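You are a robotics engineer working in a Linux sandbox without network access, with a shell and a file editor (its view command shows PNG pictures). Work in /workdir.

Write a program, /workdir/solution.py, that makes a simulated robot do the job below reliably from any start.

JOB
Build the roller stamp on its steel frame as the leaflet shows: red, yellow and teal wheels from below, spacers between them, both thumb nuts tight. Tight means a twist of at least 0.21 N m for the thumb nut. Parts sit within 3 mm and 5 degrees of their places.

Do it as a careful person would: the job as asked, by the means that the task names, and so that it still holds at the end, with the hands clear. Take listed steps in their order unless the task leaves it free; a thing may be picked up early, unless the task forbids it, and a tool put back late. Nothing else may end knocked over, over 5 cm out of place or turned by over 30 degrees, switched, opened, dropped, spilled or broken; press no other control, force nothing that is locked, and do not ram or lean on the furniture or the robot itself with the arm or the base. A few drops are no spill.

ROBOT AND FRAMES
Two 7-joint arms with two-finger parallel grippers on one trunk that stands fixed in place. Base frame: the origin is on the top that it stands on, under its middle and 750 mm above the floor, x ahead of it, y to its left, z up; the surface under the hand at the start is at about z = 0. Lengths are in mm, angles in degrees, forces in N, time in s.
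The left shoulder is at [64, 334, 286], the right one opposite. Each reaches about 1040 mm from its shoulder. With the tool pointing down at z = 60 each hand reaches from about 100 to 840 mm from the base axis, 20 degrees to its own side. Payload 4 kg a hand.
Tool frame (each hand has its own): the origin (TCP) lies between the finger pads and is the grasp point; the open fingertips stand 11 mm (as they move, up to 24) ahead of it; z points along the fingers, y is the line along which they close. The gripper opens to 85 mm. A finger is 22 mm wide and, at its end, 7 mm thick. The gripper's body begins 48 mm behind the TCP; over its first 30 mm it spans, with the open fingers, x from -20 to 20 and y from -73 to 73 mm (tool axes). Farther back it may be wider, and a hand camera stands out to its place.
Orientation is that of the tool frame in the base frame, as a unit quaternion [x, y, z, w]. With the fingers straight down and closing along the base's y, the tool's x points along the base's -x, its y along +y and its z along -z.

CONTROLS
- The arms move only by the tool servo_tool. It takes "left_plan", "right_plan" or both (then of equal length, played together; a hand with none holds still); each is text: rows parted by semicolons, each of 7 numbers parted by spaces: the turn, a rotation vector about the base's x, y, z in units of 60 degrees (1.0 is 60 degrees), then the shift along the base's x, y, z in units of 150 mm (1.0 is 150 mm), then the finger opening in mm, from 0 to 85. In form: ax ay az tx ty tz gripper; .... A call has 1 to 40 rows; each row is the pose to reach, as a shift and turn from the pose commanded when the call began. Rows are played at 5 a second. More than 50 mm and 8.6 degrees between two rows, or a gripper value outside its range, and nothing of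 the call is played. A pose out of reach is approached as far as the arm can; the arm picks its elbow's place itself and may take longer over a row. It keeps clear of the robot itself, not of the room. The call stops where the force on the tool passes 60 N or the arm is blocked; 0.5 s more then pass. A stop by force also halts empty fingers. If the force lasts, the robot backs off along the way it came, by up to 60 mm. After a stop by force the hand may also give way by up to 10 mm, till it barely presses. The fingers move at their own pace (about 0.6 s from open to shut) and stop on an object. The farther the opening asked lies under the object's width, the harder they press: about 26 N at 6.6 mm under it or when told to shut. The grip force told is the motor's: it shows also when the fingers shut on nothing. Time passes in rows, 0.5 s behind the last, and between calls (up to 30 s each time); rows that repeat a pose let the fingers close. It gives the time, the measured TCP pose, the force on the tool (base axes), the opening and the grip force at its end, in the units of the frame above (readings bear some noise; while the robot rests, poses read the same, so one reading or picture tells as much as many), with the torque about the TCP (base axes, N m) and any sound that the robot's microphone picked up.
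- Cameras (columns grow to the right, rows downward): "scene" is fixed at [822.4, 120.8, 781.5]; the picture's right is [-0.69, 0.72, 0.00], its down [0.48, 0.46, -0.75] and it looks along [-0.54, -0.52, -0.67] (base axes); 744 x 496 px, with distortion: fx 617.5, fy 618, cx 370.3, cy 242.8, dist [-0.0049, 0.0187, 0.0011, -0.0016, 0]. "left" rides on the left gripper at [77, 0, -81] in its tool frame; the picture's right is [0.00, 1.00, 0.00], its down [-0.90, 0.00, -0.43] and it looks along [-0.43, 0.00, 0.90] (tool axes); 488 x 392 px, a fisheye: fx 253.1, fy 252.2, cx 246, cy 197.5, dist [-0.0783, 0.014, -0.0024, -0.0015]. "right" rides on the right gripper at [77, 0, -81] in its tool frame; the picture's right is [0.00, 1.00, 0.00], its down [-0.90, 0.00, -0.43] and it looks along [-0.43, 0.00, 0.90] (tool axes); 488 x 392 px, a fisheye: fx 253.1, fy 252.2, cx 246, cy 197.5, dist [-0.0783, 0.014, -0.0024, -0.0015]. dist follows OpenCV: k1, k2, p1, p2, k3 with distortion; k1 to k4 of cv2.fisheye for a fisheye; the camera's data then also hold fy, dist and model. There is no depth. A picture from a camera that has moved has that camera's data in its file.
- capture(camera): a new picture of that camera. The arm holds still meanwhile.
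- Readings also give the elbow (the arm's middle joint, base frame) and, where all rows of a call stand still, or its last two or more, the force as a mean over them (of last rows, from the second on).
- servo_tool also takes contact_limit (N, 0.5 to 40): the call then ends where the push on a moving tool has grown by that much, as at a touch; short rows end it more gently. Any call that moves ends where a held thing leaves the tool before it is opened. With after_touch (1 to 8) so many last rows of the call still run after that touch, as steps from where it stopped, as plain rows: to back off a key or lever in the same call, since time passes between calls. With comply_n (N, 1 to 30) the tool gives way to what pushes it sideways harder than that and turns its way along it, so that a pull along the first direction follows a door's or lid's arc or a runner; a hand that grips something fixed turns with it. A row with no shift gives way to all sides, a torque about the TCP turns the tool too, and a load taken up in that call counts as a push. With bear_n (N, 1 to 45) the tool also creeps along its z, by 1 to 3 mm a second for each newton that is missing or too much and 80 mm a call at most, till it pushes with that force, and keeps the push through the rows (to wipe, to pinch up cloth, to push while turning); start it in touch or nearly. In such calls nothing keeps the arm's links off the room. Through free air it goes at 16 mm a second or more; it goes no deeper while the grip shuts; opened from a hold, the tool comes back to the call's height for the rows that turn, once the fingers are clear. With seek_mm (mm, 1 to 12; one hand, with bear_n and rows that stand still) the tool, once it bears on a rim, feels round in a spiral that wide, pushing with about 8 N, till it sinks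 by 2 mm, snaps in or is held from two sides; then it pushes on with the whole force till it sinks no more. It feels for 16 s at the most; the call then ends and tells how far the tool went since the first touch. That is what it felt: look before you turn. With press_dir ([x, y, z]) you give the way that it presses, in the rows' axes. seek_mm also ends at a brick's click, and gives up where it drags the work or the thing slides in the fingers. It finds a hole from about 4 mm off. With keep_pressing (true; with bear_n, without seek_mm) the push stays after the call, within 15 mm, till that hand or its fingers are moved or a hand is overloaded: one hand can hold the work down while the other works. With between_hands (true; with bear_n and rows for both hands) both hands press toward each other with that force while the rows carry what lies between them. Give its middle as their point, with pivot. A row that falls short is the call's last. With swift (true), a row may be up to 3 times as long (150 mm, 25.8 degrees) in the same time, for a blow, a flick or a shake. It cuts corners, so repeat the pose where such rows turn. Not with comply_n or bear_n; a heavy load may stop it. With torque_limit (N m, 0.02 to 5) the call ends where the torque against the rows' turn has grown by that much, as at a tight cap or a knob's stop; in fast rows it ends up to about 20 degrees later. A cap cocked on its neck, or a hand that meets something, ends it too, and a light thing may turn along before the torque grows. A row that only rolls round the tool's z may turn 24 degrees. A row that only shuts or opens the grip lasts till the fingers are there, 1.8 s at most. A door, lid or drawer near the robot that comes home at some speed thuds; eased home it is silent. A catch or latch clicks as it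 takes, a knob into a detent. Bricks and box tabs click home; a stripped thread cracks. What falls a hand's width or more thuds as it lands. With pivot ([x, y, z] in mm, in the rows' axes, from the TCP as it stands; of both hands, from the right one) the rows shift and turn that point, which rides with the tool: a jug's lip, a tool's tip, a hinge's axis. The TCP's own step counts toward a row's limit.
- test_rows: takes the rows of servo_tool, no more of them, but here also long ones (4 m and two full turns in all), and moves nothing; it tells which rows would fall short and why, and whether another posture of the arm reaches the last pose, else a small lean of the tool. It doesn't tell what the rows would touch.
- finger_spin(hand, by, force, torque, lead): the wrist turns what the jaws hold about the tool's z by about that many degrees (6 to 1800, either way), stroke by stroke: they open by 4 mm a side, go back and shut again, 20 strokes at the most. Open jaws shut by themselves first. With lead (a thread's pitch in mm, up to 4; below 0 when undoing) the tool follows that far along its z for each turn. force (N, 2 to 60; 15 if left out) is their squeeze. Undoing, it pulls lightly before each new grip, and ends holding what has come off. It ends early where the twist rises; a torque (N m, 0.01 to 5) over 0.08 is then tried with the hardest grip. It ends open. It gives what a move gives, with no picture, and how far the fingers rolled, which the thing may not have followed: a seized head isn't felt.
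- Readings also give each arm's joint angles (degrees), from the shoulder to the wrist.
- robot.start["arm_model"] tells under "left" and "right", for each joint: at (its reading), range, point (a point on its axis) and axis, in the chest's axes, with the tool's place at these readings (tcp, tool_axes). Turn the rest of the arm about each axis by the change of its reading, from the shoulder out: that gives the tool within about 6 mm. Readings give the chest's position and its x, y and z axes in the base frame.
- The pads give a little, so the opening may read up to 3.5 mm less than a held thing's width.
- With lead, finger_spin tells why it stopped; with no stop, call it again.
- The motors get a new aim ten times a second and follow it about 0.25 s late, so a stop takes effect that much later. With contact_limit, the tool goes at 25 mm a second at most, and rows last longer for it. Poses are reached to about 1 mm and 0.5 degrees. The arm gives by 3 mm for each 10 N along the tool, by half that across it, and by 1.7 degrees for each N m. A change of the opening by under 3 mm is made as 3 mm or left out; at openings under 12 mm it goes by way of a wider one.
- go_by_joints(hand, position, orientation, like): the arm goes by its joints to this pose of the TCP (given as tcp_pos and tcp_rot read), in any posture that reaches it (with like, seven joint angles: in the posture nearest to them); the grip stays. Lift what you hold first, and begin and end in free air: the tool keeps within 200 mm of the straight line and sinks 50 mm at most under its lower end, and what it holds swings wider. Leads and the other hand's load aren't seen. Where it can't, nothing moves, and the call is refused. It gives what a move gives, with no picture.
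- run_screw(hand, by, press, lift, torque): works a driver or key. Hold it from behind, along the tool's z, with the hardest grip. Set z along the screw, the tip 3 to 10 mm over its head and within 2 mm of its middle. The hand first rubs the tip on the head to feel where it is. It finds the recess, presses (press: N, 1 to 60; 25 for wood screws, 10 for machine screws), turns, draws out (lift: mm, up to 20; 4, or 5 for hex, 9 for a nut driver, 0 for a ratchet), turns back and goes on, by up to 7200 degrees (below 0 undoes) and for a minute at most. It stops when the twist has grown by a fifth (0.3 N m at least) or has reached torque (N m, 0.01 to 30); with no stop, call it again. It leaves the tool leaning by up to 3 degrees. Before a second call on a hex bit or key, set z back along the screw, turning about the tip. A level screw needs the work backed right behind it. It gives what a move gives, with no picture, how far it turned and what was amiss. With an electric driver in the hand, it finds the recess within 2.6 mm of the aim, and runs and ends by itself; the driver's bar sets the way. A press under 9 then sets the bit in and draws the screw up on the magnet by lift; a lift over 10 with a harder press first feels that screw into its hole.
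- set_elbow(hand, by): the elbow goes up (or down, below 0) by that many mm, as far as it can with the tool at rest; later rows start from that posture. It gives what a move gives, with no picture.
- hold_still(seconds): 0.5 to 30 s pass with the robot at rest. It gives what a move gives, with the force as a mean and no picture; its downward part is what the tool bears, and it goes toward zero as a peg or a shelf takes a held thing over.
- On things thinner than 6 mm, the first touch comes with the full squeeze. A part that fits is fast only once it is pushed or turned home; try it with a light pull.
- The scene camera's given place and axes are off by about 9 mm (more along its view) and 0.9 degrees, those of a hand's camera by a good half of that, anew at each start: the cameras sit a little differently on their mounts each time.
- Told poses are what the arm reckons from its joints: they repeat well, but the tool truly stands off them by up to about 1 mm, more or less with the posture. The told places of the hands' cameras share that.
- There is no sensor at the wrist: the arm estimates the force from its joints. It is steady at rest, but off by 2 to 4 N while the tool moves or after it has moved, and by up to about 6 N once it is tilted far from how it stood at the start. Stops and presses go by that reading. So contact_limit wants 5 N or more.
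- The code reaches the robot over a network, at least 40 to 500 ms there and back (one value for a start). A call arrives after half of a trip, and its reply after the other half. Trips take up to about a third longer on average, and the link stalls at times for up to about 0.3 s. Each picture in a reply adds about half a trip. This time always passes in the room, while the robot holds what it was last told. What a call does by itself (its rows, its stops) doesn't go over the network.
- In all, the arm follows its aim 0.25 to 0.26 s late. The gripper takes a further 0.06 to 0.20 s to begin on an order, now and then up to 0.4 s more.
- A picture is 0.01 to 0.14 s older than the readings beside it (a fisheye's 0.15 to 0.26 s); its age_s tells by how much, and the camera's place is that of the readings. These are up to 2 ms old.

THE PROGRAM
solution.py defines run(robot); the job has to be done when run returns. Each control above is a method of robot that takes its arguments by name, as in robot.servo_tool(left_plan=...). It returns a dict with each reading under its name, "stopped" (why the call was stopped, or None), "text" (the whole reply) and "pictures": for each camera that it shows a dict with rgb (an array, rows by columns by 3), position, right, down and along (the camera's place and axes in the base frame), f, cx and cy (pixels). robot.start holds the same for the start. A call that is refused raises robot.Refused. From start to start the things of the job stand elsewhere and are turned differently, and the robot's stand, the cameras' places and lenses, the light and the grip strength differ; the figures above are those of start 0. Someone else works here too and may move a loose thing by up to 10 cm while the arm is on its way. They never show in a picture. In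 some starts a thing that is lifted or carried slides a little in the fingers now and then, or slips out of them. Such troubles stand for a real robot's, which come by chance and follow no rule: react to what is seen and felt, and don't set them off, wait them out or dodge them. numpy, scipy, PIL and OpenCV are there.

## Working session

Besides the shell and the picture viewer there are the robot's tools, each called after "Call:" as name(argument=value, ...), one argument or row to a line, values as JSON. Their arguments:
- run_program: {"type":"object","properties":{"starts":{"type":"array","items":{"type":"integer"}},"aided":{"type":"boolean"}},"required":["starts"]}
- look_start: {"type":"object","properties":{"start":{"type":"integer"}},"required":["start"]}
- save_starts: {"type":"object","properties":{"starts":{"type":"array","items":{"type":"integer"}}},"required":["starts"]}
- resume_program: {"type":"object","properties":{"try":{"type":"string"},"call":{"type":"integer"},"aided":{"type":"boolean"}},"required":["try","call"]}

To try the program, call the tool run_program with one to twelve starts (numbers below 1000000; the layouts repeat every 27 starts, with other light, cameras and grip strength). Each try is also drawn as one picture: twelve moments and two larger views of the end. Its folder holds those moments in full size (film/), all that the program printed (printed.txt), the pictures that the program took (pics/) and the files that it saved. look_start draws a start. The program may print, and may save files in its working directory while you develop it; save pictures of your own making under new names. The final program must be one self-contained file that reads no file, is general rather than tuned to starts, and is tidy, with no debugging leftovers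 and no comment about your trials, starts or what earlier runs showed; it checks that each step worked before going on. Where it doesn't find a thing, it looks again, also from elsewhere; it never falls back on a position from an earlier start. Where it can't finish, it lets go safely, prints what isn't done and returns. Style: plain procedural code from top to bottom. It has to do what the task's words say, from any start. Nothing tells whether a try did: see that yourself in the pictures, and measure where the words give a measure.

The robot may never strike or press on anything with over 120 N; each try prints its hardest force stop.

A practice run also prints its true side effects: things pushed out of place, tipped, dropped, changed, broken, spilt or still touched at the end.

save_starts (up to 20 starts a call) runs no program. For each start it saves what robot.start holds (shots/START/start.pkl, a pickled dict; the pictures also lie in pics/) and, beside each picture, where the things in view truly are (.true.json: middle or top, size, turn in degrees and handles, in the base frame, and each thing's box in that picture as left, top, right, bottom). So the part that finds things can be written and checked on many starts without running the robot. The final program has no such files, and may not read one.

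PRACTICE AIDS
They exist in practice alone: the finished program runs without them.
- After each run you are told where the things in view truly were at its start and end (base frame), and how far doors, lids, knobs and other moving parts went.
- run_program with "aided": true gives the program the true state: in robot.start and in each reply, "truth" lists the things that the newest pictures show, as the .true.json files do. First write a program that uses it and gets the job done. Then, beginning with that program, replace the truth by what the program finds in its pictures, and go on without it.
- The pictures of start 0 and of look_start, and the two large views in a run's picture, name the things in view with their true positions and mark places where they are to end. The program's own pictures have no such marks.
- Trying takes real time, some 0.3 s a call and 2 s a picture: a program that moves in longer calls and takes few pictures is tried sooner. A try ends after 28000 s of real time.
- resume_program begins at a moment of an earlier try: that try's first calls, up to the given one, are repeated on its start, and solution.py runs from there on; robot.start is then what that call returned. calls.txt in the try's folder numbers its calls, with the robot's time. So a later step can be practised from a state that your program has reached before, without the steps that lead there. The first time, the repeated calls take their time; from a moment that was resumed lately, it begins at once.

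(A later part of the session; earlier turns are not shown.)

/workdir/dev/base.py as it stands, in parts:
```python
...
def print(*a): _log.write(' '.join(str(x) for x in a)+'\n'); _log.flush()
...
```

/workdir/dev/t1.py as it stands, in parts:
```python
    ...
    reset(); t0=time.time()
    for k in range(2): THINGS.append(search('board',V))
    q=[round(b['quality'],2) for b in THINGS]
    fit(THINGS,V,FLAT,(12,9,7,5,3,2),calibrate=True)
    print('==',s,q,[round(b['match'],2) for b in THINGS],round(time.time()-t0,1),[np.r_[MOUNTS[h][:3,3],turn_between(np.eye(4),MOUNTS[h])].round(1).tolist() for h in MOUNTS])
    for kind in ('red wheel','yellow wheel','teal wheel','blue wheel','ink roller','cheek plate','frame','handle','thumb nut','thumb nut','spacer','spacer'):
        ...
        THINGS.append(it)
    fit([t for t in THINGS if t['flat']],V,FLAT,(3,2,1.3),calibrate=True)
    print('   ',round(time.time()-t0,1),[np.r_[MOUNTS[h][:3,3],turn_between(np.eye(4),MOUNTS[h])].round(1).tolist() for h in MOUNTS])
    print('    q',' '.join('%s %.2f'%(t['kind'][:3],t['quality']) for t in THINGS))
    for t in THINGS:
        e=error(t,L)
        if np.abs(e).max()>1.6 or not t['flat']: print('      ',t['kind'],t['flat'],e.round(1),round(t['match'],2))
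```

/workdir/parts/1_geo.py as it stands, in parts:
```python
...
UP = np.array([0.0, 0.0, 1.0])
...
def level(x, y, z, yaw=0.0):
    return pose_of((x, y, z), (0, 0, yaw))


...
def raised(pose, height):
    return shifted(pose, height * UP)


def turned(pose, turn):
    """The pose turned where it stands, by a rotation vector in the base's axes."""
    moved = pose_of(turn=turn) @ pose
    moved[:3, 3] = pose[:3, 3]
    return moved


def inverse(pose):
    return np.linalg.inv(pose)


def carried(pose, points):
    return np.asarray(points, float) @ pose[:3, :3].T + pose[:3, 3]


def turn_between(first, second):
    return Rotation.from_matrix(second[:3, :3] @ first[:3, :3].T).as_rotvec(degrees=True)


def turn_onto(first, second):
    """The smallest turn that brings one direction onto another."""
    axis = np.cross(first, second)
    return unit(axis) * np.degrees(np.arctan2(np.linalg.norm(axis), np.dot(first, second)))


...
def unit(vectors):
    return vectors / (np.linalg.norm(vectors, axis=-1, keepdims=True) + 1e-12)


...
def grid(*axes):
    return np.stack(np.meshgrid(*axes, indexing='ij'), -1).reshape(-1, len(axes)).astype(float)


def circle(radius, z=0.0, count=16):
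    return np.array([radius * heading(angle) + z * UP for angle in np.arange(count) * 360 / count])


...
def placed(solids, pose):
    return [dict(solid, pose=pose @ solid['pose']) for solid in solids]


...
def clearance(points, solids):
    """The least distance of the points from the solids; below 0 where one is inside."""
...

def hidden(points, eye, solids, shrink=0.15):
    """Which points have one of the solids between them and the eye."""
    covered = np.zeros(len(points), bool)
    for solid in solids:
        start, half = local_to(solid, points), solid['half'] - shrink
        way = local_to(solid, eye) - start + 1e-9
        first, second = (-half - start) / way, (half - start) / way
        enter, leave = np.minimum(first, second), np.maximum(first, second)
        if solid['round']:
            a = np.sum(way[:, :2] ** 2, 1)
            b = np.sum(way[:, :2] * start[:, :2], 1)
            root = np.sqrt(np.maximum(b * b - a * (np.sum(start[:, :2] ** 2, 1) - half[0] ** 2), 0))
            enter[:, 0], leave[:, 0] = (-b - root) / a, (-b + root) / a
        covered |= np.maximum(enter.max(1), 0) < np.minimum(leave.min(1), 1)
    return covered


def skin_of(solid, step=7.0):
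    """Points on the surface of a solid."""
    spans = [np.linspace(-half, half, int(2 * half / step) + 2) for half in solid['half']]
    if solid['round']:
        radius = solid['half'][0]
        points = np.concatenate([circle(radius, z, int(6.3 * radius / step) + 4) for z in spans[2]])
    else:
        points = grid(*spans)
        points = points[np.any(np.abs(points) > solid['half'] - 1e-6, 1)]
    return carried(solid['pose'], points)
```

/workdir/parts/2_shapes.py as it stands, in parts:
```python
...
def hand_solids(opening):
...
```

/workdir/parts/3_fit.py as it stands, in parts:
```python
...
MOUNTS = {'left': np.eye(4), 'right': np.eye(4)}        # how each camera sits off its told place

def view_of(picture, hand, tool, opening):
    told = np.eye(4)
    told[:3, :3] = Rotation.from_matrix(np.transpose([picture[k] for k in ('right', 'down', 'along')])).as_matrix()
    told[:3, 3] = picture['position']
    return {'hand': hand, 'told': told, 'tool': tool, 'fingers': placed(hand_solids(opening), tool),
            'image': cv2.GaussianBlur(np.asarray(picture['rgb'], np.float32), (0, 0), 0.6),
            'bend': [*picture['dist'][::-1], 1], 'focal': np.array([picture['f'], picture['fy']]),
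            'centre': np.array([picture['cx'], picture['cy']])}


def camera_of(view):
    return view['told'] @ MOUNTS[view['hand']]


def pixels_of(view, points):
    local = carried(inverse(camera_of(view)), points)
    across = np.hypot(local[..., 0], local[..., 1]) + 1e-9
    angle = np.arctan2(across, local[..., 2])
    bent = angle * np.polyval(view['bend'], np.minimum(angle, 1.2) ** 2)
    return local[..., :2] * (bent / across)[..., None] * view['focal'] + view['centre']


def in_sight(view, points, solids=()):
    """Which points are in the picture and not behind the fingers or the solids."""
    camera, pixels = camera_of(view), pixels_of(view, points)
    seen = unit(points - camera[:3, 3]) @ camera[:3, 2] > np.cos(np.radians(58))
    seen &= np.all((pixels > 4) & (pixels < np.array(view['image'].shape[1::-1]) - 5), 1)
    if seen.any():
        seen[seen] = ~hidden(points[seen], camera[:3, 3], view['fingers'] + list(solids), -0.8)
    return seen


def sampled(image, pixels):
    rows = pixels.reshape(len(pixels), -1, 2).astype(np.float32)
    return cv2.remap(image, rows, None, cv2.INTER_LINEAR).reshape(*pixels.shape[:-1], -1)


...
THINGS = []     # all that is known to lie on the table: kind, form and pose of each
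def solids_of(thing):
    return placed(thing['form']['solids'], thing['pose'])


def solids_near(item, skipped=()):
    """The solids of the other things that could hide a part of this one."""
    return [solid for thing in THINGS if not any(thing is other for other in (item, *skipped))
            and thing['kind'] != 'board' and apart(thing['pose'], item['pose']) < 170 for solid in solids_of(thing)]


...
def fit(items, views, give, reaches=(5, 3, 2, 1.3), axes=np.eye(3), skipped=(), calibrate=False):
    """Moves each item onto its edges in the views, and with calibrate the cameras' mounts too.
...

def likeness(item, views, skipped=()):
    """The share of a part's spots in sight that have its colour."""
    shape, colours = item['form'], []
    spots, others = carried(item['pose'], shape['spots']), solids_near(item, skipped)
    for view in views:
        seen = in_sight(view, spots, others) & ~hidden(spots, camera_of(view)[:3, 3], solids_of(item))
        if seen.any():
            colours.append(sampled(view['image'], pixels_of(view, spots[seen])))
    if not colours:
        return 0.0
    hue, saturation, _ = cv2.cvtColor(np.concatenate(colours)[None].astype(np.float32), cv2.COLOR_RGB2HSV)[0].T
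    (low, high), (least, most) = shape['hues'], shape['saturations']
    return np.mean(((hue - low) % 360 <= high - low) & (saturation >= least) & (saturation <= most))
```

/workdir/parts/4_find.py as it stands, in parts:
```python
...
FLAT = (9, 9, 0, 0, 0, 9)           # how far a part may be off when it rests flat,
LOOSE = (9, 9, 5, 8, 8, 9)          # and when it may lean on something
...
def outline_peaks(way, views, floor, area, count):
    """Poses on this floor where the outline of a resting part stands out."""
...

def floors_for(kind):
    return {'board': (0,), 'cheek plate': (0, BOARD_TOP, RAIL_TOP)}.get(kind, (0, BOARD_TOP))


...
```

```bash
cd /workdir; python3 - <<'E'
import re
s=open('parts/1_geo.py').read()
a=s.index('def hidden('); b=s.index('def skin_of(')
s=s[:a]+'''def hidden(points, eye, solids, shrink=0.15):
    """Which points have one of the solids between them and the eye."""
    if len(points) == 0 or not solids:
        return np.zeros(len(points), bool)
    poses, half = np.array([s['pose'] for s in solids]), np.array([s['half'] for s in solids]) - shrink
    sights, middles = unit(points - eye), poses[:, :3, 3] - eye
    near = np.max(middles @ sights.T, 1) ** 2 > np.sum(middles ** 2 - half ** 2, 1)
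    poses, half, rounds = poses[near], half[near, None], np.array([s['round'] for s in solids])[near, None]
    start = (points - poses[:, None, :3, 3]) @ poses[:, :3, :3]
    way = (eye - points) @ poses[:, :3, :3] + 1e-9
    first, second = (-half - start) / way, (half - start) / way
    enter, leave = np.minimum(first, second), np.maximum(first, second)
    (x, y), (dx, dy) = start.transpose(2, 0, 1)[:2], way.transpose(2, 0, 1)[:2]
    a, b = dx * dx + dy * dy, x * dx + y * dy
    root = np.sqrt(np.maximum(b * b - a * (x * x + y * y - half[..., 0] ** 2), 0))
    enters = np.maximum(np.where(rounds, (-b - root) / a, np.maximum(enter[..., 0], enter[..., 1])), enter[..., 2])
    leaves = np.minimum(np.where(rounds, (-b + root) / a, np.minimum(leave[..., 0], leave[..., 1])), leave[..., 2])
    return np.any(np.maximum(enters, 0) < np.minimum(leaves, 1), 0)


'''+s[b:]
open('parts/1_geo.py','w').write(s)

s=open('parts/3_fit.py').read()
a=s.index('def view_of('); b=s.index('def camera_of(')
s=s[:a]+'''def view_of(picture, hand, tool, opening):
    """A picture with its camera's data and a mask of where the hand leaves the sight free."""
    told = np.eye(4)
    told[:3, :3] = Rotation.from_matrix(np.transpose([picture[k] for k in ('right', 'down', 'along')])).as_matrix()
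    told[:3, 3] = picture['position']
    view = {'hand': hand, 'told': told, 'image': cv2.GaussianBlur(np.asarray(picture['rgb'], np.float32), (0, 0), 0.6),
            'bend': [*picture['dist'][::-1], 1], 'focal': np.array([picture['f'], picture['fy']]),
            'centre': np.array([picture['cx'], picture['cy']])}
    free = np.zeros(view['image'].shape[:2], np.uint8)
    cv2.circle(free, tuple(int(c) for c in view['centre']), int(0.95 * picture['f']), 1, -1)
    for solid in placed(hand_solids(opening), tool):
        cv2.fillConvexPoly(free, cv2.convexHull(np.int32(np.rint(pixels_of(view, skin_of(solid, 15))))), 0)
    view['free'] = cv2.erode(free, np.ones((7, 7)), borderType=cv2.BORDER_CONSTANT, borderValue=0) > 0
    return view


'''+s[b:]
a=s.index('def in_sight('); b=s.index('def sampled(')
s=s[:a]+'''def in_sight(view, points, solids=()):
    """Which points are in the picture and not behind the fingers or the solids."""
    columns, rows = np.clip(pixels_of(view, points), 0, np.array(view['free'].shape[::-1]) - 1).astype(int).T
    seen = view['free'][rows, columns]
    seen[seen] = ~hidden(points[seen], camera_of(view)[:3, 3], solids, -0.8)
    return seen


'''+s[b:]
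a=s.index('def likeness(')
s=s[:a]+'''def has_colour(colours, shape):
    hue, saturation, _ = cv2.cvtColor(colours[None].astype(np.float32), cv2.COLOR_RGB2HSV)[0].T
    (low, high), (least, most) = shape['hues'], shape['saturations']
    return ((hue - low) % 360 <= high - low) & (saturation >= least) & (saturation <= most)


def likeness(item, views, skipped=()):
    """The share of a part's spots in sight that have its colour."""
    spots, others, right = carried(item['pose'], item['form']['spots']), solids_near(item, skipped), []
    for view in views:
        seen = in_sight(view, spots, others) & ~hidden(spots, camera_of(view)[:3, 3], solids_of(item))
        if seen.any():
            right.extend(has_colour(sampled(view['image'], pixels_of(view, spots[seen])), item['form']))
    return np.mean(right) if right else 0.0


'''
open('parts/3_fit.py','w').write(s)

s=open('parts/4_find.py').read()
a=s.index('def floors_for(')
s=s[:a]+'''def find_boards(views):
    """The two wooden boards, roughly, as the board-sized patches with the most wood in them."""
    xs, ys = (np.arange(low - 40, high + 40, 4.0) for low, high in BENCH.T)
    points, shape, boards = grid(xs, ys, (BOARD_TOP,)), FORMS['board'], []
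    wood, count = np.zeros(len(points)), np.zeros(len(points))
    for view in views:
        seen = in_sight(view, points)
        colours = sampled(view['image'], pixels_of(view, points).reshape(len(xs), len(ys), 2)).reshape(-1, 3)
        wood, count = wood + seen * (has_colour(colours, shape) - 0.4), count + seen
    wood, around = wood / (count + 0.1), 4 * grid(np.arange(-44, 45), np.arange(-44, 45), (0,))
    for _ in range(2):
        options = []
        for yaw in range(0, 180, 2):
            kernel = covers(level(0, 0, 0, yaw), around).reshape(89, 89)
            score = cv2.filter2D(wood.reshape(len(xs), -1), -1, kernel / kernel.sum(), borderType=cv2.BORDER_CONSTANT)
            options.append((score.max(), yaw, score.argmax()))
        score, yaw, cell = max(options)
        if score > 0.25:
            boards.append({'kind': 'board', 'form': shape, 'pose': level(*points[cell, :2], BOARD_TOP / 2, yaw)})
            wood[covers(boards[-1]['pose'], points)] = -1
    return boards


def covers(board, points, margin=0.0):
    """Which points lie over a board at this pose."""
    return np.all(np.abs(carried(inverse(board), points)[:, :2]) < FORMS['board']['solids'][0]['half'][:2] + margin, 1)


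def floors_at(kind, pose=None):
    """The heights on which a part may rest, anywhere or at this pose."""
    over = [covers(board['pose'], pose[None, :3, 3], margin)[0] for margin in (25, -12)
            for board in THINGS if board['kind'] == 'board'] if pose is not None else []
    half = len(over) // 2
    floors = [] if any(over[half:]) else [0.0]
    if not over or any(over[:half]):
        floors += [BOARD_TOP, RAIL_TOP] if kind == 'cheek plate' else [BOARD_TOP]
    return floors


def laid_flat(item):
    """The pose of a part resting flat near its own, or None if it leans or hovers."""
    pose = item['pose']
    for way in item['form']['rests']:
        up = pose[:3, :3] @ way['pose'][2, :3]
        turn = turn_onto(up * np.sign(up[2]), UP)
        rise = min((floor + way['pose'][2, 3] - pose[2, 3] for floor in floors_at(item['kind'], pose)), key=abs)
        if np.linalg.norm(turn) < 20 and abs(rise) < 9:
            return raised(turned(pose, turn), rise)
    return None


def quality(item, views, skipped=()):
    return item['match'] * min(1, 0.2 + likeness(item, views, skipped)) * min(1, item['shown'] / 40)


def refine(item, views, skipped=()):
    """Fits a resting part, flat unless two views or more show clearly that it leans."""
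    leaning = dict(item, flat=False)
    fit([leaning], views, LOOSE if len(views) > 1 else FLAT, (5, 4, 3, 2, 1.3), skipped=(item, *skipped))
    lying = dict(item, flat=True, pose=laid_flat(leaning), match=0)
    if lying['pose'] is not None:
        fit([lying], views, FLAT, (4, 2.5, 1.3), skipped=(item, *skipped))
    item.update(leaning if leaning['match'] > 1.12 * lying['match'] or lying['pose'] is None else lying)
    item['quality'] = quality(item, views, skipped)


def search(kind, views, area=BENCH, skipped=()):
    """The most likely part of this kind in the views that isn't one of the things known, or None."""
    shape, items = FORMS[kind], []
    taken = [solid for thing in THINGS if not any(thing is other for other in skipped) and thing['kind'] != 'board'
             for solid in solids_of(thing)]
    for way in shape['rests']:
        for floor in floors_at(kind):
            for pose in outline_peaks(way, views, floor, area, 12):
                item = {'kind': kind, 'form': shape, 'pose': pose}
                if floor in floors_at(kind, pose) and clearance(pose[:3, 3] + np.outer((0, 4), UP), taken) > 0 \\
                        and likeness(item, views, skipped) > 0.35:
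                    fit([item], views, FLAT, (2.5,), skipped=skipped)
                    items.append(item)
    items = sorted(items, key=lambda item: -quality(item, views, skipped))[:4]
    for item in items:
        refine(item, views, skipped)
    return max(items, key=lambda item: item['quality'], default=None)


'''
open('parts/4_find.py','w').write(s)
s=open('dev/t1.py').read()
s=s.replace("    for k in range(2): THINGS.append(search('board',V))\n    q=[round(b['quality'],2) for b in THINGS]\n","    THINGS.extend(find_boards(V))\n").replace("print('==',s,q,[round(b['match'],2) for b in THINGS],round(time.time()-t0,1),[np.r_[MOUNTS[h][:3,3],turn_between(np.eye(4),MOUNTS[h])].round(1).tolist() for h in MOUNTS])","print('==',s,[round(float(b['match']),2) for b in THINGS],round(time.time()-t0,1))")
s=s.replace("if t['flat']]","if t.get('flat',True)]").replace("t['quality'])","t.get('quality',0))").replace("or not t['flat']: print('      ',t['kind'],t['flat']","or not t.get('flat',True): print('      ',t['kind'],t.get('flat')")
open('dev/t1.py','w').write(s)
E
(python3 dev/t1.py 0 8 11 12 13 14 > /tmp/a.txt &  python3 dev/t1.py 15 16 2 21 25 5 > /tmp/b.txt; wait); cat /tmp/a.txt /tmp/b.txt
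```

```text
== 0 [0.69, 0.67] 0.9
    40.7 [[-0.6, -6.2, 10.0, -0.0, -0.2, -0.2], [1.1, 5.3, -1.2, -0.0, 0.0, -0.7]]
    q boa 0.00 boa 0.00 red 0.64 yel 0.67 tea 0.60 blu 0.70 ink 0.76 che 0.69 fra 0.60 han 0.63 thu 0.77 thu 0.75 spa 0.79 spa 0.79
       handle False [1.1 0.4 0.1 0.3 0.5] 0.63
       spacer True [ 0.4 -1.6 -0.5  0.   0. ] 0.8
== 8 [0.71, 0.63] 0.9
    38.0 [[3.2, -0.8, 2.8, -0.3, 0.3, 0.4], [-1.4, 1.2, 6.4, 0.4, -0.1, -0.1]]
    q boa 0.00 boa 0.00 red 0.64 yel 0.66 tea 0.58 blu 0.67 ink 0.74 che 0.65 fra 0.63 han 0.56 thu 0.71 thu 0.69 spa 0.79 spa 0.79
== 11 [0.63, 0.6] 0.6
    34.0 [[-4.6, 1.9, -3.8, -0.1, -0.2, -0.0], [1.2, 0.2, 7.5, 0.3, 0.5, -0.2]]
    q boa 0.00 boa 0.00 red 0.61 yel 0.69 tea 0.56 blu 0.68 ink 0.76 che 0.70 fra 0.60 han 0.60 thu 0.75 thu 0.73 spa 0.76 spa 0.74
       handle False [-0.5  0.1  0.4  0.1  0.1] 0.6
== 12 [0.64, 0.62] 0.7
    41.2 [[0.1, -2.4, -5.8, -0.6, -0.2, -0.1], [4.2, 4.5, 5.0, -0.3, -0.3, 0.6]]
    q boa 0.00 boa 0.00 red 0.60 yel 0.67 tea 0.66 blu 0.62 ink 0.76 che 0.66 fra 0.54 han 0.58 thu 0.73 thu 0.72 spa 0.73 spa 0.70
       board None [ 0.6 -1.7  0.   0.   0. ] 0.62
       red wheel True [ 0.7 -2.   0.   0.   0. ] 0.63
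       yellow wheel False [ 0.8 -1.9  1.9  0.   2.5] 0.67
       teal wheel False [ 0.4 -1.6 -0.2  0.   6.9] 0.66
       frame True [-0.  -1.8  0.  -0.2  0. ] 0.58
       thumb nut True [ 1.4 -1.7 -0.   0.   0. ] 0.72
       spacer True [ 0.6 -1.6 -0.5  0.   0. ] 0.69
== 13 [0.71, 0.62] 0.7
    37.4 [[2.1, 1.8, 7.1, -0.3, -0.3, 0.4], [2.1, 4.2, 1.6, 0.1, 0.6, -0.3]]
    q boa 0.00 boa 0.00 red 0.65 yel 0.70 tea 0.60 blu 0.73 ink 0.70 che 0.69 fra 0.63 han 0.71 thu 0.77 thu 0.71 spa 0.81 spa 0.78
== 14 [0.61, 0.61] 0.6
    34.1 [[1.6, 0.9, 2.2, -0.3, -0.1, -0.0], [1.1, -0.4, 5.6, 0.0, 0.4, 0.2]]
    q boa 0.00 boa 0.00 red 0.63 yel 0.69 tea 0.58 blu 0.69 ink 0.64 che 0.67 fra 0.62 han 0.58 thu 0.75 thu 0.69 spa 0.76 spa 0.75
== 15 [0.64, 0.55] 0.7
    47.4 [[0.1, -3.1, -7.0, -0.6, -0.5, 0.3], [2.0, 4.1, -6.9, -0.1, -0.1, -0.1]]
    q boa 0.00 boa 0.00 red 0.52 yel 0.65 tea 0.56 blu 0.65 ink 0.67 che 0.66 fra 0.51 han 0.58 thu 0.74 thu 0.72 spa 0.73 spa 0.71
== 16 [0.64, 0.57] 1.3
    39.3 [[-2.7, -4.2, -13.7, 0.0, 0.2, -0.2], [-0.9, -2.7, -2.0, -0.3, 0.4, -0.4]]
    q boa 0.00 boa 0.00 red 0.61 yel 0.65 tea 0.58 blu 0.68 ink 0.65 che 0.72 fra 0.60 han 0.60 thu 0.70 thu 0.66 spa 0.69 spa 0.67
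== 2 [0.69, 0.61] 0.7
    41.1 [[0.5, 3.5, -8.6, 0.2, 0.1, -0.1], [1.9, 1.4, -3.4, -0.6, -0.1, -0.4]]
    q boa 0.00 boa 0.00 red 0.59 yel 0.65 tea 0.64 blu 0.67 ink 0.77 che 0.69 fra 0.63 han 0.67 thu 0.76 thu 0.76 spa 0.76 spa 0.74
       teal wheel False [ 0.7  0.4 -0.8  0.   6.2] 0.64
== 21 [0.73, 0.54] 0.6
    38.6 [[-3.8, 1.0, -4.7, -0.2, -0.1, -0.0], [2.8, -0.5, -0.9, 0.8, -0.3, -0.7]]
    q boa 0.00 boa 0.00 red 0.58 yel 0.66 tea 0.58 blu 0.65 ink 0.68 che 0.69 fra 0.61 han 0.63 thu 0.78 thu 0.71 spa 0.76 spa 0.68
       handle False [ 0.1 -1.2  2.  -0.4 -0.3] 0.63
== 25 [0.62, 0.52] 0.6
    38.4 [[4.3, 0.9, 2.3, -0.2, 0.3, -0.1], [-1.8, -9.2, 8.9, 0.4, 0.3, 0.2]]
    q boa 0.00 boa 0.00 red 0.55 yel 0.49 tea 0.43 blu 0.58 ink 0.50 che 0.66 fra 0.49 han 0.56 thu 0.74 thu 0.66 spa 0.50 spa 0.47
       board None [ 2.6 -0.8  0.   0.   0. ] 0.55
       cheek plate True [ 2.  -1.4  0.  -0.4  0. ] 0.71
       thumb nut True [ 1.9 -2.3  0.   0.   0. ] 0.74
       thumb nut True [ 1.6 -1.9  0.   0.   0. ] 0.67
== 5 [0.15, 0.53] 0.7
    30.1 [[2.9, 2.3, 3.5, 1.0, 0.4, 0.0], [3.6, -0.0, -12.1, -0.2, -0.3, -0.4]]
    q boa 0.00 boa 0.00 red 0.53 yel 0.62 tea 0.55 blu 0.63 ink 0.60 che 0.38 fra 0.25 han 0.18 thu 0.35 thu 0.34 spa 0.70 spa 0.64
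       board None [ 46.9 -18.9   0.    0.    0. ] 0.15
       cheek plate True [  -5.5 -263.3  -17.   -32.7    0. ] 0.42
       frame False [-157.  -197.     5.9   26.4    4.6] 0.25
       handle True [ -14.3   37.2   -5.  -174.2   90. ] 0.18
       thumb nut True [ 2.   3.2 -0.   0.   0. ] 0.38
```

```bash
cd /workdir; ls; ls parts dev runs; wc -l parts/*; cat parts/1_geo.py
```

```text
dev
parts
pics
runs
shots
solution.py
start0
dev:
base.py
c1.py
cam.py
dims1.py
dims2.py
dims3.py
dv.py
fitter.py
geo.py
kin.py
lay.py
lg
m1.png
m2.png
m3.png
mont.py
off.py
t1.py
t2.py
z1.py

parts:
1_geo.py
2_shapes.py
3_fit.py
4_find.py

runs:
003_start0
004_start9
005_start9
006_start9
007_start9
008_start9
009_start9
010_start9
011_start9
012_start9
013_start9
014_start9
015_start9
016_start9
017_start0
017_start8
018_start11
018_start12
018_start13
018_start14
018_start15
018_start16
018_start2
018_start21
018_start25
018_start5
  154 parts/1_geo.py
  122 parts/2_shapes.py
  158 parts/3_fit.py
  133 parts/4_find.py
  567 total
"""Builds the roller stamp: red, yellow and teal wheels with spacers between them on the axle, the ink
roller, the handle, the cheek plate and two thumb nuts. Lengths are in mm and angles in degrees."""
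import cv2
import numpy as np
from scipy.spatial.transform import Rotation

UP = np.array([0.0, 0.0, 1.0])


# ---------------------------------------------------------------- poses, as 4 x 4 matrices

def pose_of(place=(0, 0, 0), turn=(0, 0, 0)):
    pose = np.eye(4)
    pose[:3, :3] = cv2.Rodrigues(np.radians(np.array(turn, float)))[0]
    pose[:3, 3] = place
    return pose


def level(x, y, z, yaw=0.0):
    return pose_of((x, y, z), (0, 0, yaw))


def shifted(pose, by):
    moved = pose.copy()
    moved[:3, 3] += by
    return moved


def raised(pose, height):
    return shifted(pose, height * UP)


def turned(pose, turn):
    """The pose turned where it stands, by a rotation vector in the base's axes."""
    moved = pose_of(turn=turn) @ pose
    moved[:3, 3] = pose[:3, 3]
    return moved


def inverse(pose):
    return np.linalg.inv(pose)


def carried(pose, points):
    return np.asarray(points, float) @ pose[:3, :3].T + pose[:3, 3]


def turn_between(first, second):
    return Rotation.from_matrix(second[:3, :3] @ first[:3, :3].T).as_rotvec(degrees=True)


def turn_onto(first, second):
    """The smallest turn that brings one direction onto another."""
    axis = np.cross(first, second)
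    return unit(axis) * np.degrees(np.arctan2(np.linalg.norm(axis), np.dot(first, second)))


def yaw_of(pose):
    return np.degrees(np.arctan2(pose[1, 0], pose[0, 0]))


def tilt_of(pose):
    return np.degrees(np.arccos(min(1, abs(pose[2, 2]))))


def heading(angle):
    return np.array([np.cos(np.radians(angle)), np.sin(np.radians(angle)), 0])


def wrapped(angle):
    return (angle + 180) % 360 - 180


def unit(vectors):
    return vectors / (np.linalg.norm(vectors, axis=-1, keepdims=True) + 1e-12)


def apart(first, second):
    return np.linalg.norm(first[:2, 3] - second[:2, 3])


def grid(*axes):
    return np.stack(np.meshgrid(*axes, indexing='ij'), -1).reshape(-1, len(axes)).astype(float)


def circle(radius, z=0.0, count=16):
    return np.array([radius * heading(angle) + z * UP for angle in np.arange(count) * 360 / count])


# ---------------------------------------------------------------- solids

def box(middle, half):
    return {'round': False, 'pose': pose_of(middle), 'half': np.array(half, float)}


def rod(middle, radius, half, turn=(0, 0, 0)):
    return {'round': True, 'pose': pose_of(middle, turn), 'half': np.array([radius, radius, half], float)}


def placed(solids, pose):
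    return [dict(solid, pose=pose @ solid['pose']) for solid in solids]


def local_to(solid, points):
    return (points - solid['pose'][:3, 3]) @ solid['pose'][:3, :3]


def clearance(points, solids):
    """The least distance of the points from the solids; below 0 where one is inside."""
    least, low, high = 60.0, points.min(0), points.max(0)
    for solid in solids:
        middle, reach = solid['pose'][:3, 3], np.abs(solid['pose'][:3, :3]) @ solid['half']
        if max((low - middle - reach).max(), (middle - reach - high).max()) >= max(least, 0):
            continue
        local = np.abs(local_to(solid, points))
        if solid['round']:
            local[:, :2] = np.hypot(local[:, :1], local[:, 1:2]) * [1, 0] - [0, 1e3]
        out = local - solid['half']
        least = min(least, np.min(np.linalg.norm(np.maximum(out, 0), axis=1) + np.minimum(out.max(1), 0)))
    return least


def hidden(points, eye, solids, shrink=0.15):
    """Which points have one of the solids between them and the eye."""
    if len(points) == 0 or not solids:
        return np.zeros(len(points), bool)
    poses, half = np.array([s['pose'] for s in solids]), np.array([s['half'] for s in solids]) - shrink
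    sights, middles = unit(points - eye), poses[:, :3, 3] - eye
    near = np.max(middles @ sights.T, 1) ** 2 > np.sum(middles ** 2 - half ** 2, 1)
    poses, half, rounds = poses[near], half[near, None], np.array([s['round'] for s in solids])[near, None]
    start = (points - poses[:, None, :3, 3]) @ poses[:, :3, :3]
    way = (eye - points) @ poses[:, :3, :3] + 1e-9
    first, second = (-half - start) / way, (half - start) / way
    enter, leave = np.minimum(first, second), np.maximum(first, second)
    (x, y), (dx, dy) = start.transpose(2, 0, 1)[:2], way.transpose(2, 0, 1)[:2]
    a, b = dx * dx + dy * dy, x * dx + y * dy
    root = np.sqrt(np.maximum(b * b - a * (x * x + y * y - half[..., 0] ** 2), 0))
    enters = np.maximum(np.where(rounds, (-b - root) / a, np.maximum(enter[..., 0], enter[..., 1])), enter[..., 2])
    leaves = np.minimum(np.where(rounds, (-b + root) / a, np.minimum(leave[..., 0], leave[..., 1])), leave[..., 2])
    return np.any(np.maximum(enters, 0) < np.minimum(leaves, 1), 0)


def skin_of(solid, step=7.0):
    """Points on the surface of a solid."""
    spans = [np.linspace(-half, half, int(2 * half / step) + 2) for half in solid['half']]
    if solid['round']:
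        radius = solid['half'][0]
        points = np.concatenate([circle(radius, z, int(6.3 * radius / step) + 4) for z in spans[2]])
    else:
        points = grid(*spans)
        points = points[np.any(np.abs(points) > solid['half'] - 1e-6, 1)]
    return carried(solid['pose'], points)
```

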